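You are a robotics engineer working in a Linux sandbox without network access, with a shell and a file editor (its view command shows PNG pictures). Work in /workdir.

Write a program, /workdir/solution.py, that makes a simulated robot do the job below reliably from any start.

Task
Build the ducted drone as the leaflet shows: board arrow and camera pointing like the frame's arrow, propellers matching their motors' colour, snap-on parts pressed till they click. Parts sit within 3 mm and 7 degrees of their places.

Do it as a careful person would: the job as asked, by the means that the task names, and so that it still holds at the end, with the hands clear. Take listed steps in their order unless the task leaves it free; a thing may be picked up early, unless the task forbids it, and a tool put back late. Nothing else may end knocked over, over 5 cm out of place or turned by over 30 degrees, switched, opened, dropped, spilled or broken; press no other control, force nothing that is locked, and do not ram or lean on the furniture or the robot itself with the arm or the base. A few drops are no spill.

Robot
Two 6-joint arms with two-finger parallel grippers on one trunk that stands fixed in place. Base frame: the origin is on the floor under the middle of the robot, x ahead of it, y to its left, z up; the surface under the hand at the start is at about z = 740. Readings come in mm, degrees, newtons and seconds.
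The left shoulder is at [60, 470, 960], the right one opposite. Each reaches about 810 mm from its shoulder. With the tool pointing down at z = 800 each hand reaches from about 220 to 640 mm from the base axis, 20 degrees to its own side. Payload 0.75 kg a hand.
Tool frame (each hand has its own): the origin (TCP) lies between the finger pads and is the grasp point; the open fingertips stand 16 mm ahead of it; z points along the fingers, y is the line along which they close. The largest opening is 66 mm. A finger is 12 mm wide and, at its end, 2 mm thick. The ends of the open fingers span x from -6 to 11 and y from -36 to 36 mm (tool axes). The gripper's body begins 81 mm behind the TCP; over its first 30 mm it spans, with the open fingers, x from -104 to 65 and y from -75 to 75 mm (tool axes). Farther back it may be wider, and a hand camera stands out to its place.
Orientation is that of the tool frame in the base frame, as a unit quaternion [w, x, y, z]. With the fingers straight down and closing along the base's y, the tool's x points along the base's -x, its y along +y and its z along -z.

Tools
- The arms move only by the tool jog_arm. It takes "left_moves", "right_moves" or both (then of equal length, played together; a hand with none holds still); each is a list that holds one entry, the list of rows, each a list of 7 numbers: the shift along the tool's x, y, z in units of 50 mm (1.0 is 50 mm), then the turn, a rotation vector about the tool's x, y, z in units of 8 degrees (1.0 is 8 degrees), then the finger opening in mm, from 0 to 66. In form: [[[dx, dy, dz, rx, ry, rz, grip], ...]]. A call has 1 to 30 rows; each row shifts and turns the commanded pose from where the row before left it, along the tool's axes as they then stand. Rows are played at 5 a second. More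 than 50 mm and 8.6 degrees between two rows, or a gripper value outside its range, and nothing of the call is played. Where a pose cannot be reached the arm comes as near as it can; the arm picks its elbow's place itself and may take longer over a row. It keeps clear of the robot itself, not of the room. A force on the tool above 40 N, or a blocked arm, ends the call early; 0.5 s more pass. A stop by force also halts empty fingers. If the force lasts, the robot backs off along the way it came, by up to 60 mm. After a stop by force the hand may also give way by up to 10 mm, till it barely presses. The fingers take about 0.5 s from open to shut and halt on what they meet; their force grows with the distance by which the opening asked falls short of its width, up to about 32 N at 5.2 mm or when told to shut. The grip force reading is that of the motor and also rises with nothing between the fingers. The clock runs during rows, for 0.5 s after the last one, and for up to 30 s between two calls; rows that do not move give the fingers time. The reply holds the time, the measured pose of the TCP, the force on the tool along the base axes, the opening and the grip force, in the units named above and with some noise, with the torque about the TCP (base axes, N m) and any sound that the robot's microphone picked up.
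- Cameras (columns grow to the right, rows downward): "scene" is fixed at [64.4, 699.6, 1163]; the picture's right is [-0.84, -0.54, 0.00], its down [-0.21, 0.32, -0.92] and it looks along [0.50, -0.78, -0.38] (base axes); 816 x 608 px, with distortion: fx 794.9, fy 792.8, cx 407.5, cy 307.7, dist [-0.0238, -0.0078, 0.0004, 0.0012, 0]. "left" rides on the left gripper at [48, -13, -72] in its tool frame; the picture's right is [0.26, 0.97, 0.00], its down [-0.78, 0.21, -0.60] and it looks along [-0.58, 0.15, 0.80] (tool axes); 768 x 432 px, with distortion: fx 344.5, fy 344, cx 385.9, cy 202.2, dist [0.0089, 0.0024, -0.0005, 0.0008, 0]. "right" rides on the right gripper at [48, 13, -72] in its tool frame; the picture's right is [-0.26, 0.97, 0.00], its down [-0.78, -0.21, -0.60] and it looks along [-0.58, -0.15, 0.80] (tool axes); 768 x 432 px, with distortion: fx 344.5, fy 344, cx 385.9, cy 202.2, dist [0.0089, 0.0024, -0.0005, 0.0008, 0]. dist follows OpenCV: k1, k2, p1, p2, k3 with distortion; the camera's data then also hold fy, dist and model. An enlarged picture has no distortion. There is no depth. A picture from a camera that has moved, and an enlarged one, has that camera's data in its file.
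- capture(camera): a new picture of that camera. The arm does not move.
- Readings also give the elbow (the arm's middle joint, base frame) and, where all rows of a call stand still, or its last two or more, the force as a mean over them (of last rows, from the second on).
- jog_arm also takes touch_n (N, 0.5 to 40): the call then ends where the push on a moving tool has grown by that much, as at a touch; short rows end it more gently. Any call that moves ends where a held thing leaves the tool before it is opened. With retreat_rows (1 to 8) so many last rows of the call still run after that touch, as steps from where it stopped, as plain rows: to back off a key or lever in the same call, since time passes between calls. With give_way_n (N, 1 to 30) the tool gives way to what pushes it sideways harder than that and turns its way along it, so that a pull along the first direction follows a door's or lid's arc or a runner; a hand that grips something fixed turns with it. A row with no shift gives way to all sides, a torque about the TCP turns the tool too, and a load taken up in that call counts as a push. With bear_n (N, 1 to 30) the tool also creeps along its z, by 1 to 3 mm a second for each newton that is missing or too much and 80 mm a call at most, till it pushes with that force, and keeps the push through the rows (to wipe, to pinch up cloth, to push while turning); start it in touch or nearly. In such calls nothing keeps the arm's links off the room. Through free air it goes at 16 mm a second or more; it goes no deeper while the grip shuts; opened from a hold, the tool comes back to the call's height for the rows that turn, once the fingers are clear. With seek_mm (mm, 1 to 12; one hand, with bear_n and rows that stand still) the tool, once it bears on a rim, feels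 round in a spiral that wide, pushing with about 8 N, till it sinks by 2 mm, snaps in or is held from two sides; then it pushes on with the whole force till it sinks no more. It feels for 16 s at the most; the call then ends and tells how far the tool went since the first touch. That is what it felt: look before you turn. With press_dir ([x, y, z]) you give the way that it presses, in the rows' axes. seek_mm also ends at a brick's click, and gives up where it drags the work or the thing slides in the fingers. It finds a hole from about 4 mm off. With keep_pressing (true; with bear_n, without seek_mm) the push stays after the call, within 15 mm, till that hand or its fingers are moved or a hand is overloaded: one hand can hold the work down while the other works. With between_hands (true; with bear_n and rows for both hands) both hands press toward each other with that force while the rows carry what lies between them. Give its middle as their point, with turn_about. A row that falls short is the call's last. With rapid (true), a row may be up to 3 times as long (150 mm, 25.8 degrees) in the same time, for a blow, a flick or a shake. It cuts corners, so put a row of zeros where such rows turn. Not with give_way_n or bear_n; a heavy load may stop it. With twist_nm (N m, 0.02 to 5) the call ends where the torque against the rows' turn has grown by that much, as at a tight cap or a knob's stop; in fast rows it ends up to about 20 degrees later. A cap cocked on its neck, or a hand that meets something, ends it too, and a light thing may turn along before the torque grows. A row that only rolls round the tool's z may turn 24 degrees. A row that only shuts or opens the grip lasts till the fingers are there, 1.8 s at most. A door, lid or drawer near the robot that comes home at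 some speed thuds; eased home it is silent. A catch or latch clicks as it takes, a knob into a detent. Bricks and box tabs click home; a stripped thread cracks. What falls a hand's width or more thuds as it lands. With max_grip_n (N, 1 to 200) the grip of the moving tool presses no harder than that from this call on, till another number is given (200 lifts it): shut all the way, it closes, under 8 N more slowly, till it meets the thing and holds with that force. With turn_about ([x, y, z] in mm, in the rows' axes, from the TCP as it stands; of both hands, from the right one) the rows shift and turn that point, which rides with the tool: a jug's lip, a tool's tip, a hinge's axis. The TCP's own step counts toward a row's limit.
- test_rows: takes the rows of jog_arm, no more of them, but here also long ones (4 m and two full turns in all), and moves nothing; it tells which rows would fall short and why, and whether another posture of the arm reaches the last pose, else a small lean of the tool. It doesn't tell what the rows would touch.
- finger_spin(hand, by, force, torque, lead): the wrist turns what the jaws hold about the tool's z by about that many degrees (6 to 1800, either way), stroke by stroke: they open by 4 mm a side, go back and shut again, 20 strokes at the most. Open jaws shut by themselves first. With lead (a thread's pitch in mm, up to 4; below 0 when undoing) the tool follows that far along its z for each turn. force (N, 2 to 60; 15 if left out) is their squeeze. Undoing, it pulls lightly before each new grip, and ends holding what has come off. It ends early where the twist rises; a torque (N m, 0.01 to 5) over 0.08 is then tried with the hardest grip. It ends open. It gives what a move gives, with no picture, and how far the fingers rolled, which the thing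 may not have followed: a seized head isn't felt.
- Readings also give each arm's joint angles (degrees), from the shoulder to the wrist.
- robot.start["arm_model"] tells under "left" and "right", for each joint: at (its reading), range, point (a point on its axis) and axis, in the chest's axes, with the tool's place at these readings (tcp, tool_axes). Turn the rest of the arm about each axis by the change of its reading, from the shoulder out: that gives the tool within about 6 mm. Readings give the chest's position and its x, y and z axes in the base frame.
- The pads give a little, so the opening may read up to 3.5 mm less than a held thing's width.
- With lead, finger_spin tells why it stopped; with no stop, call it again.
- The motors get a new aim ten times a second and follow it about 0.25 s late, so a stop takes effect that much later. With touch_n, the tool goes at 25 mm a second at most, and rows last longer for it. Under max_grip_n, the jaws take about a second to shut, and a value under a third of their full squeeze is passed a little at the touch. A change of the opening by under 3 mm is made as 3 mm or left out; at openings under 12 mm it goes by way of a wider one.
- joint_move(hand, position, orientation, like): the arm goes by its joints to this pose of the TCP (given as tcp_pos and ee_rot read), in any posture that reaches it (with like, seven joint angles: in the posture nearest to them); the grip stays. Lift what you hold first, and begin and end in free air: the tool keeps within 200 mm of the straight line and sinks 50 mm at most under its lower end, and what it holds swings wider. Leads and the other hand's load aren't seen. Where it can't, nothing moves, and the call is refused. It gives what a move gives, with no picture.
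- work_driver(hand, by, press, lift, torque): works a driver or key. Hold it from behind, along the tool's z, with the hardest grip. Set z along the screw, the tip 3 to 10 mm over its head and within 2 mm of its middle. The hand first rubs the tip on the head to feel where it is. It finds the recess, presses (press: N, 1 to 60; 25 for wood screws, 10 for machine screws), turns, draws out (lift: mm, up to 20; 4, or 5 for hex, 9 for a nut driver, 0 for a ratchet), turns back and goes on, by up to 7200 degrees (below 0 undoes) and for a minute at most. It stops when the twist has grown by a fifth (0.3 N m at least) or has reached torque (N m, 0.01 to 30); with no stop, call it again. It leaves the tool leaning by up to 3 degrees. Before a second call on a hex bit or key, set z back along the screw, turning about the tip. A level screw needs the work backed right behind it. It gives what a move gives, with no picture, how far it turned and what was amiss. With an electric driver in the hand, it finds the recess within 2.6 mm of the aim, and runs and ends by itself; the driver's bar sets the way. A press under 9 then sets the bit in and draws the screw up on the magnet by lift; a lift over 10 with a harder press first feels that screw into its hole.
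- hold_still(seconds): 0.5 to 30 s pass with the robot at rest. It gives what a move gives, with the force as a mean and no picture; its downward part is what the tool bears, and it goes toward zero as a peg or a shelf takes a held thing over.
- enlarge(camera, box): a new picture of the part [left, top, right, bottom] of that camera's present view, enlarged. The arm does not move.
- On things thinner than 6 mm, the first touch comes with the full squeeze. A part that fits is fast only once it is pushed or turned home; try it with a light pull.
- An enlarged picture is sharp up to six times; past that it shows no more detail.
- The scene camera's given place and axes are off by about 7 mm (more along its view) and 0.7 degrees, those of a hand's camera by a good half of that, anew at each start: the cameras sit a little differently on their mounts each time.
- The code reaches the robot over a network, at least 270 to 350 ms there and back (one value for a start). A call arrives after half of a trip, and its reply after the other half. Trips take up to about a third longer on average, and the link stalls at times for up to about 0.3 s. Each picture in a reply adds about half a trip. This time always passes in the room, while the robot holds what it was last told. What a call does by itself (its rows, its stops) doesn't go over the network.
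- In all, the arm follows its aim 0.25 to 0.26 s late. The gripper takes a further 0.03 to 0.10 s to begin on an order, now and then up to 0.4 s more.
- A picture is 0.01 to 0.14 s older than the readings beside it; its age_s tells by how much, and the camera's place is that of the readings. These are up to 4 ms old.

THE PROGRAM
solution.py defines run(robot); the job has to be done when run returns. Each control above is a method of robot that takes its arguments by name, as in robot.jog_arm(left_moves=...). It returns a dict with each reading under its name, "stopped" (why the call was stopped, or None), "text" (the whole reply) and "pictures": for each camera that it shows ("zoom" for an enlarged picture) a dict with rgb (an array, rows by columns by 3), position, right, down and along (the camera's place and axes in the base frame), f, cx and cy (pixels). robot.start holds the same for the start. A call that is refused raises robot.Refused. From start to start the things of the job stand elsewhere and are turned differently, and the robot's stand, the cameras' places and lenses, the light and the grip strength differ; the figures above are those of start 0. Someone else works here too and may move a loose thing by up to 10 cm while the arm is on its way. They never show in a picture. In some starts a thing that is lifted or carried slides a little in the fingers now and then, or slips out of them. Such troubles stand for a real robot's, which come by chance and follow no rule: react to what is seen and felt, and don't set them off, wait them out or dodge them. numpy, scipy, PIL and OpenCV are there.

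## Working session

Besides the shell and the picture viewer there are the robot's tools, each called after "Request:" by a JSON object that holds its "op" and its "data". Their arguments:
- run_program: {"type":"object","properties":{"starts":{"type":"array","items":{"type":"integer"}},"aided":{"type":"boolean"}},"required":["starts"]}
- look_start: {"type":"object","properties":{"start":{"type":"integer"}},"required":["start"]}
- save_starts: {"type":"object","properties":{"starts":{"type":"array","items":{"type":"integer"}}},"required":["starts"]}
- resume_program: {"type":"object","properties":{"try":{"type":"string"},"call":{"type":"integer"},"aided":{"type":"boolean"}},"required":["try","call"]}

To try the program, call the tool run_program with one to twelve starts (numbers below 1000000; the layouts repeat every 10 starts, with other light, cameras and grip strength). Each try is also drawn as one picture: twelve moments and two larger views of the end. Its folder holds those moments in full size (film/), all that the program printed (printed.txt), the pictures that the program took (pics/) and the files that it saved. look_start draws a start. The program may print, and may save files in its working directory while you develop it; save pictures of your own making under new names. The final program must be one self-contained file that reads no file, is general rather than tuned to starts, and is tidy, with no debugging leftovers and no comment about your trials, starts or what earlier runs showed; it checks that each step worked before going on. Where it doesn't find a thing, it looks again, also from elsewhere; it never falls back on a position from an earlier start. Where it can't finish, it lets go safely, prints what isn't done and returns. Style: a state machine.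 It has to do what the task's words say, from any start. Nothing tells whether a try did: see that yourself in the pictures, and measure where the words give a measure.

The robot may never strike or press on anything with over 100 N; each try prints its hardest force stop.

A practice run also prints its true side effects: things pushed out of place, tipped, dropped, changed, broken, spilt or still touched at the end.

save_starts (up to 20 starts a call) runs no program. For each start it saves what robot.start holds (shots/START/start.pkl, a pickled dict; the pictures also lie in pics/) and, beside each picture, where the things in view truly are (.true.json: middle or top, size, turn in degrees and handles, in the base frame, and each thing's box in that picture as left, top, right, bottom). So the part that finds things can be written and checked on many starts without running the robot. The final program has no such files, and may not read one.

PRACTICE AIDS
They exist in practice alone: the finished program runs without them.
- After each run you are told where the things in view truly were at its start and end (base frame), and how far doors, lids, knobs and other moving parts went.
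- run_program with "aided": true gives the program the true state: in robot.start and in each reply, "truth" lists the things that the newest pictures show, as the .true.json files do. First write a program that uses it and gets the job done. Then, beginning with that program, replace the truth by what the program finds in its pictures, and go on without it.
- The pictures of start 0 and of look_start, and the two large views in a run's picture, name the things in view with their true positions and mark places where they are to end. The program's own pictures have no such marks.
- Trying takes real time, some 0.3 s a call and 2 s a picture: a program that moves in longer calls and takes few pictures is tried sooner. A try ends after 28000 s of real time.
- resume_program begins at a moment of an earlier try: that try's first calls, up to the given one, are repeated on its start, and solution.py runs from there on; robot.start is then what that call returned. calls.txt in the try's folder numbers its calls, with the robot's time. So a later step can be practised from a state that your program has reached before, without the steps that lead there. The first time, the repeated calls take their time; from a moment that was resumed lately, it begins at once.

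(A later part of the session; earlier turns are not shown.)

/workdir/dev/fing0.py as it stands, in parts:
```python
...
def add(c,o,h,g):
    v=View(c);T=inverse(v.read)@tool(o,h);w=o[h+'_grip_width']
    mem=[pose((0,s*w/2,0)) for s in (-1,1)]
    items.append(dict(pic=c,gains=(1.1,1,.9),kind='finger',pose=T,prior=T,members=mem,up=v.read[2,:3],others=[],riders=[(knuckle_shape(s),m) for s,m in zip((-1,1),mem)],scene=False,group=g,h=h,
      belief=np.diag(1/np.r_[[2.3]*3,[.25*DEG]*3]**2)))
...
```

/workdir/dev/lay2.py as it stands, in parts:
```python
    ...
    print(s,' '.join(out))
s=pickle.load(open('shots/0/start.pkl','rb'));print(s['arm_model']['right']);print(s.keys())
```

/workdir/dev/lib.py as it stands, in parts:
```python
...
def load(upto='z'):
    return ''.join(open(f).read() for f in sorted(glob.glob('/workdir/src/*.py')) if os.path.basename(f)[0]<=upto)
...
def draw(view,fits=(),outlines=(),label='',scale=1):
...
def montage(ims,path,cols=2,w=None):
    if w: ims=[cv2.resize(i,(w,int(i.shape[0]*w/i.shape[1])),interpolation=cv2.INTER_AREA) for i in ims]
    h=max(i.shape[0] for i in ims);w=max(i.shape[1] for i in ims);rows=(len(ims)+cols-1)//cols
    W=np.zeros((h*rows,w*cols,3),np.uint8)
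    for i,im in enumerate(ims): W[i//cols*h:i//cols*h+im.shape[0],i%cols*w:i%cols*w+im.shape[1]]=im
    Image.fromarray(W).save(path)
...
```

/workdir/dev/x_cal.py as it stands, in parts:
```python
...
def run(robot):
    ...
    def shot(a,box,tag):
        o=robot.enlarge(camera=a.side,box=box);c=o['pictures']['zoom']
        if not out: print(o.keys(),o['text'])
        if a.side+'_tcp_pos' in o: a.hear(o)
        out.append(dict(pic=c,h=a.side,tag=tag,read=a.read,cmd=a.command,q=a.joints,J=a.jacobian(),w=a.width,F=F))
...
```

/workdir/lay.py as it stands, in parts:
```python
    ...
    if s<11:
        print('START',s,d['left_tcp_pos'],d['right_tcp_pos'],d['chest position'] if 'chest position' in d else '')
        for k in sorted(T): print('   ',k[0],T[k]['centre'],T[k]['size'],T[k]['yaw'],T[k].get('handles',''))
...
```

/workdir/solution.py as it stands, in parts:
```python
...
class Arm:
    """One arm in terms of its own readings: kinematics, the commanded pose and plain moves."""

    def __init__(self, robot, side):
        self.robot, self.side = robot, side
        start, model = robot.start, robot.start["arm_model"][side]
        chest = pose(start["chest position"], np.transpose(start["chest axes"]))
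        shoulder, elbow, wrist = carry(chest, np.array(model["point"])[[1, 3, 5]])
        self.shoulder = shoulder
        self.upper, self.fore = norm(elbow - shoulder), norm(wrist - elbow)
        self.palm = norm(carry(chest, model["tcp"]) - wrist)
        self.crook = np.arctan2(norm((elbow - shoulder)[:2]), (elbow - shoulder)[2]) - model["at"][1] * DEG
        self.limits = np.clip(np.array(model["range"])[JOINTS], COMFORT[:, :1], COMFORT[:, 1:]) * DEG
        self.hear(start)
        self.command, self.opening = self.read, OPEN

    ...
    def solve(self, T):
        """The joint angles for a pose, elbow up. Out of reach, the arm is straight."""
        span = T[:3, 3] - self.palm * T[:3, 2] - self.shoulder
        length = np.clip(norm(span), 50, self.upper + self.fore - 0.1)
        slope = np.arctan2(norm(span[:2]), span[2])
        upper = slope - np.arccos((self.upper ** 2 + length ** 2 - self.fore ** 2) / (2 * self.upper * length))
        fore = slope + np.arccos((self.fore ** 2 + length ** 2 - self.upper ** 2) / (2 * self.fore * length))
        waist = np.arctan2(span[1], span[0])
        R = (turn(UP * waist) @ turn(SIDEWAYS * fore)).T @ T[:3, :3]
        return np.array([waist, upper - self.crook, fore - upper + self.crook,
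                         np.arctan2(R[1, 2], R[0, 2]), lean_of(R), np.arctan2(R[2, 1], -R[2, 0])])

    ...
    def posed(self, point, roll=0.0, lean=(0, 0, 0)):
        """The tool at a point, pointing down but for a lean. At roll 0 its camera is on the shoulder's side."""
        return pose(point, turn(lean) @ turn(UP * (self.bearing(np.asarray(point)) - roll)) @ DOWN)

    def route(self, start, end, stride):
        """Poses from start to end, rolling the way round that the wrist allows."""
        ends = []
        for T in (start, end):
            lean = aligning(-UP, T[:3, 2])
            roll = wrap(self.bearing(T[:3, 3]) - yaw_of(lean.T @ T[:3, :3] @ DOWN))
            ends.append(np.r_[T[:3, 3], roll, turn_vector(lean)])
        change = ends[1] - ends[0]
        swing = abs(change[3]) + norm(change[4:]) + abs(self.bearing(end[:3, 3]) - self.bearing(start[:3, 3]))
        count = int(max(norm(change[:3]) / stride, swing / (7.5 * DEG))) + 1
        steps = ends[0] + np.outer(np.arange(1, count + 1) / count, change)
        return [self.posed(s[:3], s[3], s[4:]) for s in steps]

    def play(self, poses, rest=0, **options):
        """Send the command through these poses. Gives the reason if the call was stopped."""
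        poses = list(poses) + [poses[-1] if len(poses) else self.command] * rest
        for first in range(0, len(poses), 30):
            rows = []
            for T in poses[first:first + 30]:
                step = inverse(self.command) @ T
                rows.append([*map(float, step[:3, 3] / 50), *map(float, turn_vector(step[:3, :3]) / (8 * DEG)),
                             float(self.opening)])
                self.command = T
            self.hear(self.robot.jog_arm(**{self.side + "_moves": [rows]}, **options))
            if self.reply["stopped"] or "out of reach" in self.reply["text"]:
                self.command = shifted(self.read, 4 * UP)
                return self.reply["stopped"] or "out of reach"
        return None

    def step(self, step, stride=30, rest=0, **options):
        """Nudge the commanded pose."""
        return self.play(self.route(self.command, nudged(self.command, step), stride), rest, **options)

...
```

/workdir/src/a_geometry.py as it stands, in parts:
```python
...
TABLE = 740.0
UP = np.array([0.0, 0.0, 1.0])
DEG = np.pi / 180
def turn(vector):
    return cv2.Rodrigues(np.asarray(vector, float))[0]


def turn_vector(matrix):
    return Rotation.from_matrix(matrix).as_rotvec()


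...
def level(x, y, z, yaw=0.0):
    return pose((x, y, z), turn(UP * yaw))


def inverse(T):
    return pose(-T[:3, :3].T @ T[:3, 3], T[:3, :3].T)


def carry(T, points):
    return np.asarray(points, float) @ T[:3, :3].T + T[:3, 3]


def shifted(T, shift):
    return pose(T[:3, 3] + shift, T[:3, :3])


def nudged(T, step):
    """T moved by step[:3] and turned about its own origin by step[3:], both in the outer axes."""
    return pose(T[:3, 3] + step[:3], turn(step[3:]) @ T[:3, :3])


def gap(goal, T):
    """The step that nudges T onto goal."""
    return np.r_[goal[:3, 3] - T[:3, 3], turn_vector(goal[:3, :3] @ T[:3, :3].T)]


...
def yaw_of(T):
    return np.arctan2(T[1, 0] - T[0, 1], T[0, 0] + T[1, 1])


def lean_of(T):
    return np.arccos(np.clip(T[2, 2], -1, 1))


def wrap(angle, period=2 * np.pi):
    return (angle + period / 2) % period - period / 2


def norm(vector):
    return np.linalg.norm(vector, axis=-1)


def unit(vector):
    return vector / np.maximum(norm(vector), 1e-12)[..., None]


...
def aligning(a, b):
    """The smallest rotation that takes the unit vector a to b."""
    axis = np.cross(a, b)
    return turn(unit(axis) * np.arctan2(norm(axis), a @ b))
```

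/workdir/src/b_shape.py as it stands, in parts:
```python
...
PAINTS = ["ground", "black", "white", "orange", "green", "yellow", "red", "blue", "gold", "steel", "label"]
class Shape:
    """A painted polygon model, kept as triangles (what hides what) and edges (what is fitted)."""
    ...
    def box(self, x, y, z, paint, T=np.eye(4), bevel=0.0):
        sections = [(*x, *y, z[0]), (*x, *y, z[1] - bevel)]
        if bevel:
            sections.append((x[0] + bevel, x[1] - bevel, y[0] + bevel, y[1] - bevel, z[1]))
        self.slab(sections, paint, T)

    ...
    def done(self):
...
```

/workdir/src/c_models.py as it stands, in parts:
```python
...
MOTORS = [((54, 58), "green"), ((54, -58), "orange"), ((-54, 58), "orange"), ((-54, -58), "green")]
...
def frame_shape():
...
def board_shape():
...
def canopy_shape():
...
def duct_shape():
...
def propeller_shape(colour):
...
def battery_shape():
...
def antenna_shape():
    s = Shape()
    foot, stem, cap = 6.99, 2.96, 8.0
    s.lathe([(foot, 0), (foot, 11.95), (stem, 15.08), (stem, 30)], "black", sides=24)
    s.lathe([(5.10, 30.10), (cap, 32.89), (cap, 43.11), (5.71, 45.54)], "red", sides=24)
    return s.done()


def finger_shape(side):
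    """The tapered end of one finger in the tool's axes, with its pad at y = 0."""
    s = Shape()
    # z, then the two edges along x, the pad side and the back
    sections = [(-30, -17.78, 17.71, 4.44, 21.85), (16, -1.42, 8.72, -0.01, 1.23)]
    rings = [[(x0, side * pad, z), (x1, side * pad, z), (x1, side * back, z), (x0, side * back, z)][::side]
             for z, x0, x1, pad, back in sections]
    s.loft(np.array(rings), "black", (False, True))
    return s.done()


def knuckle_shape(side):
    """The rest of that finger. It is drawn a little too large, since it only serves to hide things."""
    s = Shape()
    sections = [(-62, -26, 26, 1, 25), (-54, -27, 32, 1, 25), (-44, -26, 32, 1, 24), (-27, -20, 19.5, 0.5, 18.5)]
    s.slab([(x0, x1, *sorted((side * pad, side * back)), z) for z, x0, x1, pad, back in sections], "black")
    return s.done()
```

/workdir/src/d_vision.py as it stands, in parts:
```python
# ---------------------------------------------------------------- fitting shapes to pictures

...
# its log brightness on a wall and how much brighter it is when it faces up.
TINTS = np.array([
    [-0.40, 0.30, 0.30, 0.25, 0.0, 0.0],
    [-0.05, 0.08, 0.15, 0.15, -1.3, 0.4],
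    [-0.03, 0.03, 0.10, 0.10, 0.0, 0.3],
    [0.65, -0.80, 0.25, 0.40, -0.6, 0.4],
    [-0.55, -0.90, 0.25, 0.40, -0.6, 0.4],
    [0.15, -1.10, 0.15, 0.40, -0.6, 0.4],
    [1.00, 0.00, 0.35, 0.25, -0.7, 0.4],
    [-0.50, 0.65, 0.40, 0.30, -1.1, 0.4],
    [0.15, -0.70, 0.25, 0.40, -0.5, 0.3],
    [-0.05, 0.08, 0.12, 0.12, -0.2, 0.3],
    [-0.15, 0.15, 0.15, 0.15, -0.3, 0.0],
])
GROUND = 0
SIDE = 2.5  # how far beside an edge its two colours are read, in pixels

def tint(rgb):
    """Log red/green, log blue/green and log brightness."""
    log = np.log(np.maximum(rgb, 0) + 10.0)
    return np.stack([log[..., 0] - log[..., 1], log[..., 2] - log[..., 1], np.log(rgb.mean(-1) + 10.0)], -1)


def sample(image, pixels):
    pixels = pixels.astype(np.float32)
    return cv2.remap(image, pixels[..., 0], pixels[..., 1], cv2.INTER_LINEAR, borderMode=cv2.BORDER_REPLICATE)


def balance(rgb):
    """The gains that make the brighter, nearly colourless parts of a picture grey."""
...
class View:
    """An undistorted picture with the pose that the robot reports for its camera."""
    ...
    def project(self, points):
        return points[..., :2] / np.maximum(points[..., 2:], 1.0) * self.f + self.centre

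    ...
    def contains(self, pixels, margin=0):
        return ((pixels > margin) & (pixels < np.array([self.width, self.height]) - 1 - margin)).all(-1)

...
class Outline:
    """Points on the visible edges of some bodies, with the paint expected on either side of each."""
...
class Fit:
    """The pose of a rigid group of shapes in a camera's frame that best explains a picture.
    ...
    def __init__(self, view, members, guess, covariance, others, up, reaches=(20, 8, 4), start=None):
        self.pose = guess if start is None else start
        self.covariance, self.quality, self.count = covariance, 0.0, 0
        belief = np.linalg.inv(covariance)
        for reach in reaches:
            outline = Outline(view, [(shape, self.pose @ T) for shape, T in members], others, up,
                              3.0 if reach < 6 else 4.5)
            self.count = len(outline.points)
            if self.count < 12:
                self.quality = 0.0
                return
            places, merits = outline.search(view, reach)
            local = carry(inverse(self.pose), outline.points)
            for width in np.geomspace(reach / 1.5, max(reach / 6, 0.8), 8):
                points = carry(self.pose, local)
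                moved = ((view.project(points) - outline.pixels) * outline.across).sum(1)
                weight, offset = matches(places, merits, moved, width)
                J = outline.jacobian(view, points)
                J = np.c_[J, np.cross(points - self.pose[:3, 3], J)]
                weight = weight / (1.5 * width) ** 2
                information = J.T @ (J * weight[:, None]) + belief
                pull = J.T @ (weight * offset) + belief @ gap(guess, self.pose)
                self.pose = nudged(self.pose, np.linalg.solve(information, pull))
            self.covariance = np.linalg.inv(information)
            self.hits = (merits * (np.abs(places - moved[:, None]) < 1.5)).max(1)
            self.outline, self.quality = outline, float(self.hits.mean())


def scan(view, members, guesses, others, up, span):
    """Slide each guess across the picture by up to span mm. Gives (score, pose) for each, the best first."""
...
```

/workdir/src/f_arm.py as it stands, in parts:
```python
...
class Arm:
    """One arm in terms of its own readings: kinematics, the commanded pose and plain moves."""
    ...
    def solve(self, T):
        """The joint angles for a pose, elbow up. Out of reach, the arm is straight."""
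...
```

View /tmp/a.png

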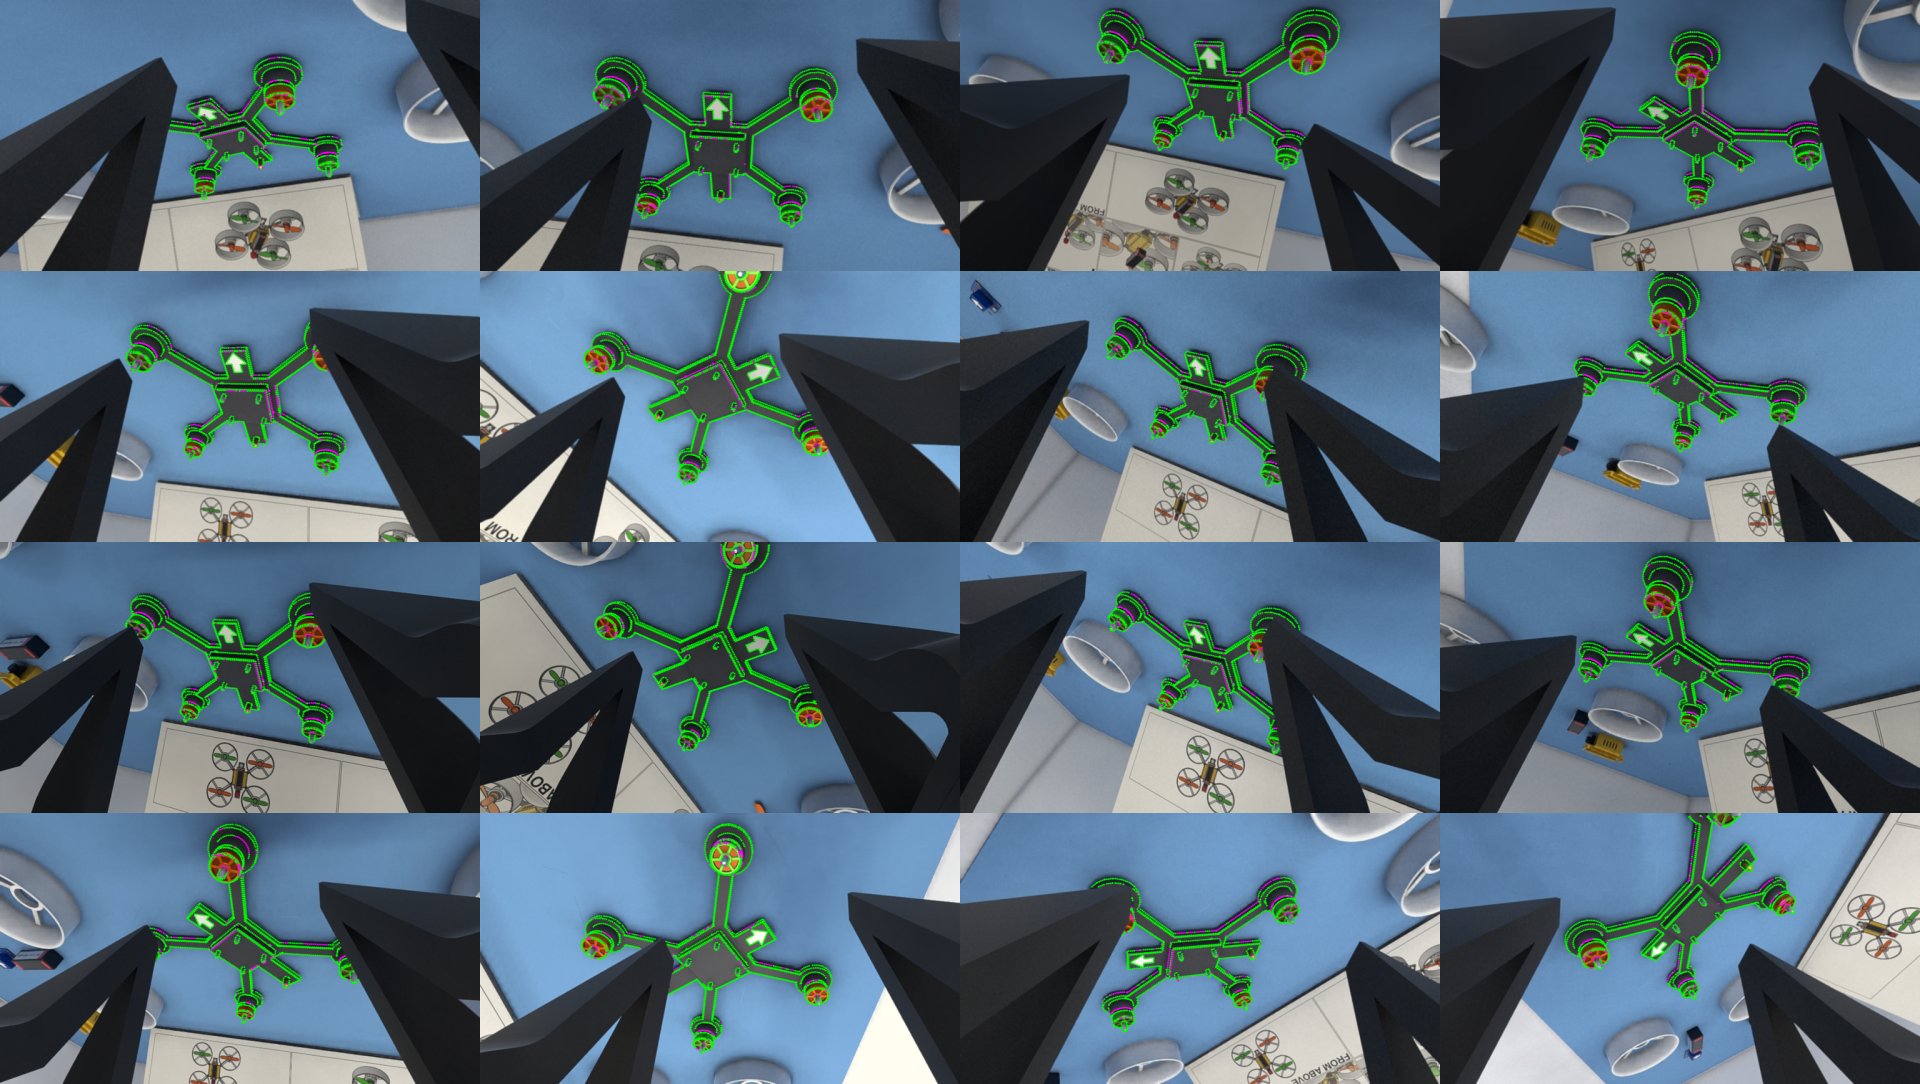

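```bash
cd /workdir && python3 - <<'E'
s=open('src/d_vision.py').read()
a=s.index("TINTS = np.array([");b=s.index("])",a)
s=s[:a]+'''TINTS = np.array([
    [-0.22, 0.18, 0.18, 0.15, -0.1, 0.0],
    [-0.03, 0.05, 0.12, 0.12, -1.1, 0.4],
    [-0.02, 0.02, 0.07, 0.07, 0.05, 0.22],
    [0.62, -0.68, 0.20, 0.35, -0.65, 0.45],
    [-0.57, -0.85, 0.22, 0.33, -0.7, 0.45],
    [0.22, -1.05, 0.11, 0.38, -0.45, 0.4],
    [1.08, 0.12, 0.28, 0.16, -0.6, 0.35],
    [-0.55, 0.60, 0.38, 0.30, -1.1, 0.5],
    [0.15, -0.45, 0.18, 0.38, -0.7, 0.5],
    [-0.03, 0.05, 0.13, 0.13, -0.4, 0.45],
    [-0.08, 0.08, 0.13, 0.13, -0.3, 0.0],
'''+s[b:]
open('src/d_vision.py','w').write(s)
E
cat > /tmp/t.py <<'E'
import sys;sys.path.insert(0,'dev')
from lib import *
res=pickle.load(open('dev/an3.pkl','rb'));U=np.array([1,1,1,DEG,DEG,DEG])
for (st,h),out in res.items():
    class R: start=pickle.load(open(f'shots/{st}/start.pkl','rb'))
    a=Arm(R,h);qc=np.array([a.solve(o['cmd']) for o in out]);q=np.array([a.solve(o['read']) for o in out]);d=np.diff(qc,axis=0)/DEG;l=((q-qc)/DEG)[1:]
    print(st,h,' | '.join(f"{l[d[:,j]>4,j].mean():.2f}±{l[d[:,j]>4,j].std():.2f} {l[d[:,j]<-4,j].mean():.2f}±{l[d[:,j]<-4,j].std():.2f}" for j in range(6)))
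    D=np.array([o['drift'] for o in out])/U;print('     drift',D.mean(0),D.std(0))
print(out[0]['pic']['position'],out[0]['pic']['right'])
E
python3 /tmp/t.py
```

```text
1 right -0.04±0.10 0.05±0.09 | -0.08±0.17 1.50±0.23 | -0.59±0.29 -0.12±0.38 | 0.30±0.15 0.59±0.28 | 0.19±0.29 0.48±0.26 | -0.28±0.31 0.04±0.16
     drift [-0.12 -0.05 -0.1  -0.02 -0.03  0.05] [0.21 0.29 0.17 0.08 0.07 0.06]
1 left -0.00±0.06 0.10±0.11 | 0.08±0.20 1.70±0.22 | -0.72±0.17 -0.28±0.35 | -0.49±0.23 -0.12±0.22 | 0.15±0.28 0.51±0.21 | 0.10±0.28 0.42±0.30
     drift [ 0.11 -0.34  0.35 -0.06 -0.05 -0.05] [0.17 0.2  0.15 0.07 0.07 0.06]
2 right 0.07±0.16 0.10±0.09 | -0.06±0.30 1.36±0.23 | -0.44±0.28 -0.02±0.65 | 0.13±0.21 0.43±0.26 | 0.11±0.40 0.23±0.20 | -0.22±0.22 0.06±0.20
     drift [-0.05  0.04  0.08  0.01 -0.01  0.03] [0.27 0.24 0.15 0.04 0.06 0.04]
2 left -0.07±0.05 0.09±0.08 | 0.34±0.23 1.83±0.21 | -0.68±0.35 -0.87±0.44 | 0.03±0.28 0.31±0.31 | 0.67±0.38 0.66±0.36 | -0.22±0.32 0.24±0.41
     drift [-0.23 -0.07 -0.05 -0.01 -0.03 -0.  ] [0.28 0.17 0.17 0.05 0.05 0.05]
5 right -0.10±0.11 -0.05±0.11 | -0.36±0.23 1.04±0.38 | -0.09±0.30 0.62±0.48 | 0.36±0.20 0.52±0.18 | -0.25±0.34 0.01±0.29 | -0.35±0.22 0.01±0.17
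     drift [-0.36 -0.28 -0.03 -0.05  0.    0.06] [0.22 0.23 0.17 0.06 0.04 0.05]
5 left 0.07±0.09 0.05±0.11 | 0.41±0.13 1.85±0.28 | -1.29±0.20 -0.73±0.39 | -0.23±0.57 0.15±0.05 | 0.45±0.29 0.92±0.45 | -0.03±0.54 0.33±0.39
     drift [ 0.46 -0.12 -0.   -0.02 -0.05  0.07] [0.21 0.21 0.28 0.04 0.06 0.05]
8 right 0.00±0.11 0.12±0.11 | -0.10±0.33 1.28±0.25 | -0.18±0.21 -0.05±0.59 | -0.12±0.19 0.15±0.18 | -0.00±0.35 0.19±0.22 | -0.12±0.23 0.20±0.22
     drift [-0.13 -0.13 -0.13 -0.01 -0.01  0.02] [0.21 0.18 0.17 0.05 0.06 0.05]
8 left -0.01±0.11 0.06±0.08 | 0.53±0.42 1.83±0.46 | -1.25±0.57 -1.02±0.90 | 0.05±0.15 0.50±0.18 | 0.36±0.33 0.77±0.36 | -0.20±0.21 0.22±0.37
     drift [ 0.34  0.15 -0.06 -0.    0.01 -0.01] [0.23 0.2  0.19 0.04 0.06 0.04]
[363.5   6.8 902.8] [0.59 0.74 0.32]
```

```bash
cd /workdir && cat > src/e_belief.py <<'E'
# ---------------------------------------------------------------- what is known, and how well

def spread(shift, angle):
    """The covariance of a step, from its standard deviations in mm and degrees (one or three of each)."""
    return np.diag(np.r_[np.ones(3) * shift, np.ones(3) * angle * DEG] ** 2)


class Belief:
    """A Kalman filter over named blocks of six numbers."""

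    def __init__(self):
        self.slots, self.used = {}, {}
        self.mean, self.covariance = np.zeros(0), np.zeros((0, 0))

    def __getitem__(self, key):
        self.used[key] = self.slots[key]
        return self.mean[self.slots[key]]

    def reset(self, key, covariance):
        if key not in self.slots:
            self.slots[key] = np.arange(6) + len(self.mean)
            self.mean, self.covariance = np.pad(self.mean, (0, 6)), np.pad(self.covariance, (0, 6))
        self.loosen(key, covariance, keep=0.0)

    def loosen(self, key, covariance, keep=1.0):
        slot = self.slots[key]
        self.mean[slot] *= keep
        self.covariance[slot] *= keep
        self.covariance[:, slot] *= keep
        self.covariance[np.ix_(slot, slot)] += covariance

    def predict(self, function):
        """The pose that a function of the blocks gives, its derivative and its covariance."""
        self.used = {}
        value, slope = function(), np.zeros((6, len(self.mean)))
        for i in np.concatenate(list(self.used.values())):
            self.mean[i] += 1e-4
            slope[:, i] = gap(function(), value) / 1e-4
            self.mean[i] -= 1e-4
        return value, slope, slope @ self.covariance @ slope.T

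    def absorb(self, slope, step, before, after):
        """Take in that a predicted pose was found this step away, and its covariance before and after."""
        gain = self.covariance @ slope.T @ np.linalg.inv(before)
        self.mean += gain @ step
        self.covariance -= gain @ (before - after) @ gain.T
        self.covariance = (self.covariance + self.covariance.T) / 2
E
cat > src/f_arm.py <<'E'
# ---------------------------------------------------------------- the arms

DOWN = np.diag([-1.0, 1.0, -1.0])
SIDEWAYS = np.array([0.0, 1.0, 0.0])
OPEN = 66.0
JOINTS = [0, 1, 3, 4, 5, 6]  # the entries of a reading that belong to real joints
COMFORT = np.array([(-100, 100), (-30, 69.5), (22, 150), (-80, 80), (12, 120), (-172, 172)])  # degrees
SAG = 4.0  # how far the tool comes to rest below its command after a descent
DROOP = 12.0  # and after a climb


def reported_pose(reply, side):
    w, x, y, z = reply[side + "_ee_rot"]
    return pose(reply[side + "_tcp_pos"], Rotation.from_quat([x, y, z, w]).as_matrix())


class Arm:
    """One arm in terms of its own readings: kinematics, the commanded pose and plain moves."""

    def __init__(self, robot, side):
        self.robot, self.side = robot, side
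        start, model = robot.start, robot.start["arm_model"][side]
        chest = pose(start["chest position"], np.transpose(start["chest axes"]))
        self.shoulder, elbow, wrist = carry(chest, np.array(model["point"])[[1, 3, 5]])
        upper = elbow - self.shoulder
        self.upper, self.fore, self.palm = norm(upper), norm(wrist - elbow), norm(carry(chest, model["tcp"]) - wrist)
        self.crook = np.arctan2(upper[:2] @ unit((wrist - self.shoulder)[:2]), upper[2]) - model["at"][1] * DEG
        self.limits = np.clip(np.array(model["range"])[JOINTS], COMFORT[:, :1], COMFORT[:, 1:]) * DEG
        self.hear(start)
        self.command, self.opening, self.command_known = self.read, OPEN, False

    def hear(self, reply):
        self.reply, self.width = reply, reply[self.side + "_grip_width"]
        self.take_reading(reported_pose(reply, self.side))

    def take_reading(self, T):
        self.read, self.joints = T, self.solve(T)

    def forward(self, q):
        waist = turn(UP * q[0])
        forearm = waist @ turn(SIDEWAYS * (q[1] + q[2]))
        R = forearm @ turn(UP * q[3]) @ turn(SIDEWAYS * q[4]) @ turn(UP * q[5])
        elbow = self.shoulder + self.upper * waist @ turn(SIDEWAYS * (q[1] + self.crook))[:, 2]
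        return pose(elbow + self.fore * forearm[:, 2] + self.palm * R[:, 2], R)

    def solve(self, T):
        """The joint angles for a pose, elbow up. Out of reach, the arm is straight."""
        span = T[:3, 3] - self.palm * T[:3, 2] - self.shoulder
        length = np.clip(norm(span), 50, self.upper + self.fore - 0.1)
        slope = np.arctan2(norm(span[:2]), span[2])
        upper = slope - np.arccos((self.upper ** 2 + length ** 2 - self.fore ** 2) / (2 * self.upper * length))
        fore = slope + np.arccos((self.fore ** 2 + length ** 2 - self.upper ** 2) / (2 * self.fore * length))
        waist = np.arctan2(span[1], span[0])
        R = (turn(UP * waist) @ turn(SIDEWAYS * fore)).T @ T[:3, :3]
        return np.array([waist, upper - self.crook, fore - upper + self.crook,
                         np.arctan2(R[1, 2], R[0, 2]), lean_of(R), np.arctan2(R[2, 1], -R[2, 0])])

    def comfortable(self, q, margin=0.0):
        slack = np.array([3, 2, 6, 5, 3, 6]) * DEG * margin
        return bool((q > self.limits[:, 0] + slack).all() and (q < self.limits[:, 1] - slack).all())

    def bearing(self, point):
        return np.arctan2(point[1] - self.shoulder[1], point[0] - self.shoulder[0])

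    def distance(self, point):
        return norm(point[..., :2] - self.shoulder[:2])

    def posed(self, point, roll=0.0, lean=(0, 0, 0)):
        """The tool at a point, pointing down but for a lean. At roll 0 its camera is on the shoulder's side."""
        return pose(point, turn(lean) @ turn(UP * (self.bearing(point) - roll)) @ DOWN)

    def attitude(self, T):
        """The roll and the lean of a pose."""
        lean = aligning(-UP, T[:3, 2])
        return wrap(self.bearing(T[:3, 3]) - yaw_of(lean.T @ T[:3, :3] @ DOWN)), turn_vector(lean)

    def route(self, start, end, stride):
        """Poses from start to end, rolling the way round that the wrist allows."""
        first, last = (np.hstack([T[:3, 3], *self.attitude(T)]) for T in (start, end))
        change = last - first
        swing = abs(change[3]) + norm(change[4:]) + abs(self.bearing(last) - self.bearing(first))
        count = int(max(norm(change[:3]) / stride, swing / (7.5 * DEG))) + 1
        return [self.posed(s[:3], s[3], s[4:]) for s in first + np.outer(np.arange(1, count + 1) / count, change)]

    def play(self, poses, rest=0, **options):
        """Send the command through these poses. Gives the reason if the call was stopped."""
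        poses = list(poses) + [poses[-1] if poses else self.command] * rest
        for first in range(0, len(poses), 30):
            rows = []
            for T in poses[first:first + 30]:
                step = inverse(self.command) @ T
                rows.append(np.r_[step[:3, 3] / 50, turn_vector(step[:3, :3]) / (8 * DEG), self.opening].tolist())
                self.command = T
            self.hear(self.robot.jog_arm(**{self.side + "_moves": [rows]}, **options))
            if self.reply["stopped"] or "out of reach" in self.reply["text"]:
                self.command, self.command_known = shifted(self.read, SAG * UP), False
                return self.reply["stopped"] or "out of reach"
        return None

    def step(self, step, stride=20, rest=0, **options):
        """Nudge the commanded pose."""
        return self.play(self.route(self.command, nudged(self.command, step), stride), rest, **options)

    def anchor(self, T):
        """Go to a pose near by through the joints, after which the command is known again."""
        x, y, z, w = Rotation.from_matrix(T[:3, :3]).as_quat().tolist()
        self.hear(self.robot.joint_move(hand=self.side, position=T[:3, 3].tolist(), orientation=[w, x, y, z]))
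        self.command, self.command_known = T, True

    def grip(self, opening, **options):
        self.opening = float(np.clip(opening, 0, OPEN))
        return self.play([], 4, **options)
E
python3 - <<'E'
s=open('/workdir/src/b_shape.py').read()
s=s.rstrip('\n')+'''

    def cloud(self, spacing):
        """Points all over the surface and along the sharp edges."""
        random = np.random.default_rng(0)
        a, b, c = self.points[self.triangles].transpose(1, 0, 2)
        area = norm(np.cross(b - a, c - a)) / 2
        which = random.choice(len(area), int(area.sum() / spacing ** 2), p=area / area.sum())
        u, v, w = random.dirichlet((1, 1, 1), len(which)).T[..., None]
        lines = [np.linspace(p, q, int(norm(q - p) / spacing) + 2)[:-1] for p, q in self.points[self.edges[self.sharp]]]
        return np.concatenate([u * a[which] + v * b[which] + w * c[which], *lines])
'''
open('/workdir/src/b_shape.py','w').write(s)
s=open('/workdir/src/c_models.py').read()
s=s.replace("(16, -1.42, 8.72, -0.01, 1.23)","(16, -1.42, 8.72, 0.00, 1.23)")
s=s.replace("sections = [(-62, -26, 26, 1, 25), (-54, -27, 32, 1, 25), (-44, -26, 32, 1, 24), (-27, -20, 19.5, 0.5, 18.5)]","sections = [(-62, -26, 26, 4, 30), (-54, -27, 31, 3.5, 30), (-43, -24, 31, 3.5, 28), (-29, -18, 18.5, 3.7, 22.5)]")
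s=s.rstrip('\n')+'''


def gripper_shape():
    """The bulk behind the fingers: their carriages, the body, the camera and the bracket."""
    s = Shape()
    s.box((-22, 22), (-62, 62), (-81, -62), "black")
    s.box((-30, 35), (-75, 75), (-111, -81), "black")
    s.box((44, 72), (-28, 28), (-90, -64), "black")
    s.box((-104, -25), (-25, 25), (-135, -96), "black")
    return s.done()
'''
open('/workdir/src/c_models.py','w').write(s)
s=open('/workdir/src/d_vision.py').read()
s=s.replace("weight = weight / (1.5 * width) ** 2","weight = weight / (1.5 * width) ** 2 * min(1, TRUSTED / self.count)")
s=s.replace("SIDE = 2.5 ","TRUSTED = 150  # the points of an outline err together, so more than these add no certainty\nSIDE = 2.5 ")
open('/workdir/src/d_vision.py','w').write(s)
E
cat > src/g_parts.py <<'E'
# ---------------------------------------------------------------- the parts and how to hold them

FINGERTIPS = np.array([3.65, 0.0, 16.0])  # the middle of the fingers' ends in the tool's axes
TIP_HALF_WIDTH = 5.0
LEANS = (0, 8, 15, 22, 28, 33, 38, 42)  # degrees


class Grip:
    """The tool's pose in a part's axes, and the part's pose in the tool once the fingers have shut."""

    def __init__(self, tool, width, opening, cost, fitting=False, held=None):
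        self.tool, self.width, self.opening, self.cost, self.fitting = tool, width, opening, cost, fitting
        self.held = inverse(tool) if held is None else held


def pinches(height, width, yaws, cost=0.0, fitting=False, leans=LEANS, room=12):
    """Grips across a part's middle with the fingers' lowest corner at a height, upright or leaning either way."""
    grips = []
    for yaw in yaws:
        for lean in sorted({sign * lean for lean in leans for sign in (-1, 1)}):
            side = 1 if lean >= 0 else -1
            corner = FINGERTIPS + (side * TIP_HALF_WIDTH, 0, 0)
            place = pose((-side * TIP_HALF_WIDTH * max(0, 1 - abs(lean) / 35), 0, height),
                         turn(-SIDEWAYS * lean * DEG) @ DOWN)
            grips.append(Grip(level(0, 0, 0, yaw * DEG) @ place @ pose(-corner), width, width + room,
                              cost + (abs(lean) / 15) ** 2, fitting and lean == 0))
    return grips


def wall_grips():
    """Grips of a duct's wall. Leaning fingers tip the duct up about that wall as they shut."""
    grips = []
    for yaw in range(0, 360, 15):
        for side in (-1, 1):
            wall = level(0, 0, 0, yaw * DEG) @ pose((0, -side * 40.5, 19), DOWN)
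            behind = pose(6 * UP - FINGERTIPS)
            for lean in LEANS[:6]:
                tool = wall @ pose(rotation=turn((-side * lean * DEG, 0, 0))) @ behind
                grips.append(Grip(tool, 1.6, 20, 2 + (lean / 12) ** 2, held=inverse(wall @ behind)))
    return grips


class Kind:
    """A sort of part. It looks the same every period degrees and shows its paint at about paint_height."""

    def __init__(self, name, shape, count, period, paint, paint_height, grips, feet=0.0):
        self.name, self.shape, self.count, self.period = name, shape, count, period * DEG
        self.paint, self.paint_height, self.grips, self.feet = paint, paint_height, grips, feet
        self.cloud = shape.cloud(1.5)
        self.radius, self.top = norm(shape.points[:, :2]).max(), shape.points[:, 2].max()

    def standing(self, x, y, yaw):
        return level(x, y, TABLE + self.feet, yaw)


def propeller_kind(colour):
    over_blades = pinches(6.3, 12.9, range(0, 360, 15), cost=4, leans=LEANS[2:])
    deep = pinches(2.5, 12.9, (90, 270), fitting=True) + pinches(2.5, 12.9, (72, 108, 252, 288), cost=0.7)
    return Kind(colour + " propeller", propeller_shape(colour), 2, 180, colour, 5, deep + over_blades)


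FRAME = Kind("frame", frame_shape(), 1, 360, "black", 5,
             pinches(4.8, 36.8, (0, 180)) + pinches(4.8, 36.8, (90, 270), cost=0.5), feet=3.0)
BOARD = Kind("flight board", board_shape(), 1, 360, "blue", 5, pinches(3.2, 16.2, (0, 180), fitting=True))
CANOPY = Kind("canopy", canopy_shape(), 1, 360, "yellow", 18, pinches(11, 43, (0, 180), fitting=True))
DUCT = Kind("duct", duct_shape(), 4, 90, "white", 24,
            pinches(1.3, 25.7, (0, 90, 180, 270), fitting=True, leans=(0,), room=10) + wall_grips())
PROPELLERS = {colour: propeller_kind(colour) for colour in ("orange", "green")}
BATTERY = Kind("battery", battery_shape(), 1, 180, "black", 12, pinches(7.5, 17.9, (0, 180), fitting=True))
ANTENNA = Kind("antenna", antenna_shape(), 1, 0, "red", 39, pinches(32.5, 16, range(0, 360, 15), fitting=True))
KINDS = [FRAME, DUCT, BOARD, CANOPY, BATTERY, *PROPELLERS.values(), ANTENNA]


class Seat:
    """A place on the frame. Its part is free above engage mm, and is held with the tool turned by tool_yaw."""

    def __init__(self, kind, x, y, z, engage, tool_yaws=(180,)):
        self.kind, self.place, self.engage, self.tool_yaws = kind, pose((x, y, z)), engage, tool_yaws
        self.part, self.done, self.tries = None, False, 0


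def leaflet():
    """The seats in the order of the leaflet's steps."""
    return [Seat(BOARD, 0, 0, 9.9, 6.5), Seat(CANOPY, 0, 0, 3.7, 19),
            *[Seat(DUCT, x, y, 3.6, 18) for (x, y), _ in MOTORS],
            *[Seat(PROPELLERS[colour], x, y, 20.9, 8, (90, 270)) for (x, y), colour in MOTORS],
            Seat(BATTERY, 0, 0, 27.6, 5), Seat(ANTENNA, -49, 0, 3.7, 9.7)]


class Part:
    """A part whose pose is believed relative to its holder: the table (None), a hand or the frame."""

    def __init__(self, kind, belief):
        self.kind, self.belief, self.holder, self.anchor = kind, belief, None, np.eye(4)

    def attach(self, holder, anchor, covariance):
        self.holder, self.anchor = holder, anchor
        self.belief.reset(self, covariance)

    def stand(self, T, shift, angle):
        """Put the part upright on the table under a pose, with this much doubt about its place and turn."""
        self.attach(None, self.kind.standing(T[0, 3], T[1, 3], yaw_of(T)),
                    spread((shift, shift, 0.3), (0.15, 0.15, angle)))

    def local(self):
        return nudged(self.anchor, self.belief[self])

    def pose(self):
        return self.local() if self.holder is None else self.holder.pose() @ self.local()

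    def place(self):
        return self.pose()[:3, 3]
E
cat > src/h_hand.py <<'E'
# ---------------------------------------------------------------- the hands

FINGERS = {side: finger_shape(side) for side in (-1, 1)}
KNUCKLES = {side: knuckle_shape(side) for side in (-1, 1)}
FINGER_CLOUDS = {side: np.concatenate([FINGERS[side].cloud(3.5), KNUCKLES[side].cloud(9)]) for side in (-1, 1)}
GRIPPER_CLOUD = gripper_shape().cloud(9)
PLAY = spread(0.25, 0.08)  # what the joints' offsets leave unexplained of the tool's pose
PICTURE_NOISE = spread((0.04, 0.04, 0.12), 0.05)


def finger_cloud(opening):
    return np.concatenate([FINGER_CLOUDS[side] + side * opening / 2 * SIDEWAYS for side in (-1, 1)])


class Hand(Arm):
    """An arm with its camera. It learns from its pictures where the tool truly is."""

    def __init__(self, robot, side, belief):
        super().__init__(robot, side)
        self.belief, self.gains = belief, np.ones(3)
        self.lens = View(robot.start["pictures"][side])
        self.mount, self.last_seen_from = inverse(self.read) @ self.lens.read, self.read
        belief.reset((self, "joints"), np.diag((np.array([0.8, 0.5, 0.5, 2, 2, 2]) * DEG) ** 2))
        belief.reset((self, "play"), PLAY)
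        belief.reset((self, "mount"), spread(4, 0.4))

    def pose(self):
        return nudged(self.forward(self.joints + self.belief[self, "joints"]), self.belief[self, "play"])

    def camera_in_tool(self):
        return nudged(self.mount, self.belief[self, "mount"])

    def camera(self):
        return self.pose() @ self.camera_in_tool()

    def reading_for(self, T):
        """What the readings say when the tool truly stands at T."""
        return self.forward(self.solve(T) - self.belief[self, "joints"])

    def reaches(self, T, margin=0.0):
        return self.comfortable(self.solve(T) - self.belief[self, "joints"], margin)

    def fingers(self, shapes):
        return [(shapes[side], pose(side * self.width / 2 * SIDEWAYS)) for side in (-1, 1)]

    def fingers_in_view(self):
        tool = inverse(self.camera_in_tool())
        return [(shape, tool @ T) for shape, T in self.fingers(FINGERS) + self.fingers(KNUCKLES)]

    def picture(self, points=None, border=6.0):
        """A picture of everything, or enlarged round some points with a border in mm."""
        size = np.array([self.lens.width, self.lens.height])
        low, high = np.zeros(2), size
        if points is not None:
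            seen = carry(inverse(self.camera()), points)
            pixels = np.clip(self.lens.project(seen), 0, size)
            wanted = np.ptp(pixels, axis=0) + 2 * border * self.lens.f / max(seen[:, 2].mean(), 50)
            half = size / 2 * np.clip((wanted / size).max(), 0.22, 1)
            middle = np.clip((pixels.min(0) + pixels.max(0)) / 2, half, size - half)
            low, high = middle - half, middle + half
        picture = self.robot.enlarge(camera=self.side, box=np.r_[low, high].round().astype(int).tolist())
        view = View(picture["pictures"]["zoom"], self.gains)
        self.take_reading(view.read @ inverse(self.mount))
        moved = gap(self.read, self.last_seen_from)
        keep = np.exp(-norm(moved[:3]) / 120 - norm(moved[3:]) / (45 * DEG) - 0.02)
        self.belief.loosen((self, "play"), PLAY * (1 - keep ** 2), keep)
        self.last_seen_from = self.read
        return view

    def calibrate(self):
        """Find the white balance, and where the camera sits from how it sees the open fingers."""
        view = self.picture()
        gains = balance(view.rgb)
        view.rgb *= np.float32(gains)
        self.gains = self.gains * gains
        guess, slope, before = self.belief.predict(lambda: inverse(self.camera_in_tool()))
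        before = before + spread(0.2, 0.12)
        found = guess
        for reaches in ((40, 24), (16, 8), (4,)):
            knuckles = [(shape, found @ T) for shape, T in self.fingers(KNUCKLES)]
            fit = Fit(view, self.fingers(FINGERS), guess, before, knuckles, view.read[2, :3], reaches, found)
            found = fit.pose
        if fit.quality > 0.6:
            self.belief.absorb(slope, gap(found, guess), before, fit.covariance)
        return fit.quality > 0.6
E
cat > src/i_bench.py <<'E'
# ---------------------------------------------------------------- finding and following the parts

CORNER, EXTENT, CELL = np.array([150.0, -650.0]), (360, 560), 2.0  # the top view of the bench, x by y
SEEN = 0.42  # the least quality of a fit that counts as a sighting


def cell_places(height):
    x, y = np.meshgrid(*(CORNER[k] + CELL * np.arange(EXTENT[k]) for k in (0, 1)), indexing="ij")
    return np.stack([x, y, np.full(EXTENT, TABLE + height)], -1)


def paint_map(view, hidden):
    """The likeliest paint of each pixel."""
    colour = tint(view.rgb)
    colour[..., 2] -= np.median(colour[~hidden, 2])
    misfits = []
    for red, blue, red_spread, blue_spread, wall, top in TINTS[:PAINTS.index("gold")]:
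        spreads = np.float32([red_spread, blue_spread, 0.35])
        misfit = (((colour - np.float32([red, blue, wall + top / 2])) / spreads) ** 2).sum(-1)
        misfits.append(misfit + np.log(spreads.prod()))
    return np.where(hidden, GROUND, np.argmin(misfits, 0))


def ring_response(brightness, clear, radius):
    """How much of a circle round each cell is lined by edges."""
    dx, dy = (cv2.Sobel(brightness, cv2.CV_32F, *order) / 8 * clear for order in ((0, 1), (1, 0)))
    strength = dx ** 2 + dy ** 2 + 0.015 ** 2
    half = int(radius / CELL) + 4
    x, y = np.mgrid[-half:half + 1, -half:half + 1] * CELL
    ring = np.exp(-((np.hypot(x, y) - radius) / 3) ** 2)
    ring, angle = ring / ring.sum(), 2 * np.arctan2(y, x)
    return (cv2.filter2D((dx ** 2 - dy ** 2) / strength, -1, ring * np.cos(angle))
            + cv2.filter2D(2 * dx * dy / strength, -1, ring * np.sin(angle)))


def hints(view, camera, hidden, kinds):
    """Where the picture hints at parts of these kinds: (distance, kind, point in the camera's frame)."""
    paints, brightness, found = paint_map(view, hidden), tint(view.rgb)[..., 2], []
    for kind in kinds:
        points = carry(inverse(camera), cell_places(kind.paint_height))
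        pixels = view.project(points)
        clear = view.contains(pixels) & (points[..., 2] > 60) & (sample(np.float32(hidden), pixels) == 0)
        if kind is DUCT:
            clear = cv2.erode(np.float32(clear), np.ones((3, 3)))
            response, least = ring_response(sample(brightness, pixels), clear, kind.radius - 1), 0.2
        else:
            painted = sample(np.float32(paints == PAINTS.index(kind.paint)), pixels) * clear
            response, least = cv2.GaussianBlur(painted, (0, 0), kind.radius * 0.42 / CELL), 0.14
        peaks = (response >= cv2.dilate(response, np.ones((13, 13)))) & (response > least)
        peaks &= norm(points) < 520
        strongest = np.argsort(-response[peaks])[:kind.count + 5]
        found += [(norm(point), kind, point) for point in points[peaks][strongest]]
    return sorted(found, key=lambda hint: hint[0])


class Bench:
    """The hands and the parts that they have found."""

    def __init__(self, robot):
        self.belief, self.parts = Belief(), []
        self.left, self.right = (Hand(robot, side, self.belief) for side in ("left", "right"))

    def of_kind(self, kind):
        return [part for part in self.parts if part.kind is kind]

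    def missing(self):
        return [kind for kind in KINDS if len(self.of_kind(kind)) < kind.count]

    def scenery(self, hand, subjects):
        """All that may hide the subjects from a hand's camera."""
        world = inverse(hand.camera())
        near = [part for part in self.parts
                if part not in subjects and norm(part.place() - subjects[0].place()) < 200]
        return hand.fingers_in_view() + [(part.kind.shape, world @ part.pose()) for part in near]

    def track(self, hand, view, part, span=0.0, turns=(np.zeros(3),), alone=False):
        """Fit a part and what it holds to a picture and learn from that. True if it was seen.

        With a span, it is first looked for that many mm round its place, in these turns about the base's axes.
        """
        group = [part] + [other for other in self.parts if other.holder is part and not alone]
        members = [(other.kind.shape, np.eye(4) if other is part else other.local()) for other in group]
        others, world = self.scenery(hand, group), inverse(hand.camera())
        guess, slope, before = self.belief.predict(lambda: inverse(hand.camera()) @ part.pose())
        before, starts = before + PICTURE_NOISE, [guess]
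        if guess[2, 3] < 40:
            return False
        if span:
            guesses = [nudged(guess, np.r_[0, 0, 0, world[:3, :3] @ swing]) for swing in turns]
            starts = [T for _, T in scan(view, members, guesses, others, world[:3, 2], span)[:2]]
        reaches = (int(np.clip(3 * view.f / guess[2, 3], 8, 24)), 7, 4)
        fits = [Fit(view, members, guess, before, others, world[:3, 2], reaches, start) for start in starts]
        fit = max(fits, key=lambda fit: fit.quality, default=None)
        if fit is None or fit.quality < SEEN or fit.count < 40:
            return False
        step = gap(fit.pose, guess)
        if step @ np.linalg.solve(before, step) > 40:
            return False
        self.belief.absorb(slope, step, before, fit.covariance)
        return True

    def discover(self, hand):
        """Look for the missing kinds in a hand's present view."""
        view = hand.picture()
        hidden = np.zeros(view.rgb.shape[:2], np.uint8)
        for shape, T in hand.fingers_in_view():
            hull = cv2.convexHull(np.clip(view.project(carry(T, shape.points)), -3e4, 3e4).astype(np.int32))
            cv2.fillConvexPoly(hidden, hull, 1)
        hidden = cv2.dilate(hidden, np.ones((9, 9))) > 0
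        for _, kind, point in hints(view, hand.camera(), hidden, self.missing()):
            if kind in self.missing():
                self.examine(hand, view, kind, point)

    def examine(self, hand, view, kind, point):
        """Try a part of this kind where a ray of the picture hints at one, and keep it if a closer look agrees."""
        camera = hand.camera()
        place = on_level(camera, point, TABLE + kind.paint_height)
        if any(norm((other.place() - place)[:2]) < 0.8 * kind.radius + 8 for other in self.of_kind(kind)):
            return
        part = Part(kind, self.belief)
        part.stand(pose(place), 0, 0)
        world, stride = inverse(camera), min(30 * DEG, 9 / kind.radius)
        yaws = np.linspace(0, kind.period, max(1, round(kind.period / stride)), endpoint=False)
        guesses = [world @ kind.standing(*place[:2], yaw) for yaw in yaws]
        results = scan(view, [(kind.shape, np.eye(4))], guesses, self.scenery(hand, [part]), world[:3, 2],
                       6 + 0.3 * kind.radius)
        if not results or results[0][0] < 0.33:
            return
        best = results[0][1]
        part.stand(pose(on_level(camera, best[:3, 3], TABLE + kind.feet), (camera @ best)[:3, :3]), 8, 120)
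        close = hand.picture(carry(part.pose(), kind.shape.points), border=14)
        if self.track(hand, close, part, 10, yaws[:, None] * UP):
            part.stand(part.pose(), 2, 2)
            self.parts.append(part)


def on_level(camera, point, z):
    """Where a camera's ray through a point of its own frame meets a height."""
    ray = camera[:3, :3] @ point
    return camera[:3, 3] + ray * (z - camera[2, 3]) / min(ray[2], -1e-6)
E
cat > dev/det0.py <<'E'
# offline check of the hints + scan on the start pictures
import sys,time;sys.path.insert(0,'dev')
from lib import *
import lib
def undist(c):
    K=np.array([[c['f'],0,c['cx']],[0,c['fy'],c['cy']],[0,0,1]]);K2=K.copy();K2[1,1]=c['f']
    d=dict(c);d['rgb']=cv2.undistort(c['rgb'],K,np.array(c['dist']),None,K2);return d
ims=[]
for st in map(int,sys.argv[1:]):
    S=pickle.load(open(f'shots/{st}/start.pkl','rb'))
    class R:
        start=S
        @staticmethod
        def enlarge(camera,box):
            c=undist(S['pictures'][camera]);l,t,r,b=box;k=768/(r-l)
            c['rgb']=cv2.resize(c['rgb'][t:b,l:r],None,fx=k,fy=k,interpolation=cv2.INTER_CUBIC);c['f']*=k;c['cx']=(c['cx']-l+.5)*k-.5;c['cy']=(c['cy']-t+.5)*k-.5
            return dict(pictures=dict(zoom=c))
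    B=Bench(R)
    for h in (B.right,B.left):
        t0=time.time();ok=h.calibrate();log=[]
        oh,osc=lib.hints,lib.scan
        def hints2(*a):
            r=oh(*a);log.extend(r);return r
        lib.hints=hints2;B.discover(h);lib.hints=oh
        v=h.picture();im=draw(v,outlines=[Outline(v,[(p.kind.shape,inverse(h.camera())@p.pose())],[],UP,5) for p in B.parts],label=f'{st} {ok}')
        for _,k,p in log:
            u=v.project(p).astype(int);cv2.putText(im,k.name[:3],tuple(map(int,u)),0,.4,(255,0,0),1)
        ims.append(im);print(st,h.side,len(log),round(time.time()-t0,1),B.belief[h,'joints']/DEG)
    print([(p.kind.name[:6],*p.place()[:2].round().tolist(),round(yaw_of(p.pose())/DEG+90)) for p in B.parts])
montage(ims,'/tmp/a.png',2)
E
python3 dev/det0.py 0 1 5 7
```

```text
0 right 22 5.9 [-0.13  0.05  0.02  0.15  0.11 -0.07]
0 left 24 2.1 [0. 0. 0. 0. 0. 0.]
[('frame', 528.0, -84.0, -88)]
1 right 21 4.9 [0. 0. 0. 0. 0. 0.]
1 left 20 1.8 [-0.9   0.91  0.54  2.76 -0.43  1.54]
[('duct', 429.0, 82.0, 166)]
5 right 16 1.6 [ 0.29  0.92  0.58 -0.96  0.09 -0.69]
5 left 19 3.9 [-0.33  0.64  0.45  0.95 -1.69  0.26]
[('duct', 386.0, -244.0, 110), ('duct', 399.0, 61.0, 113), ('duct', 518.0, 88.0, 105)]
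7 right 20 4.5 [-0.18  0.92  0.6  -0.25 -0.91 -0.04]
7 left 10 1.1 [-0.23  1.04  0.7   1.37 -1.15  0.79]
[('duct', 411.0, -250.0, 154), ('duct', 610.0, -263.0, 173), ('duct', 491.0, 67.0, 158)]
```

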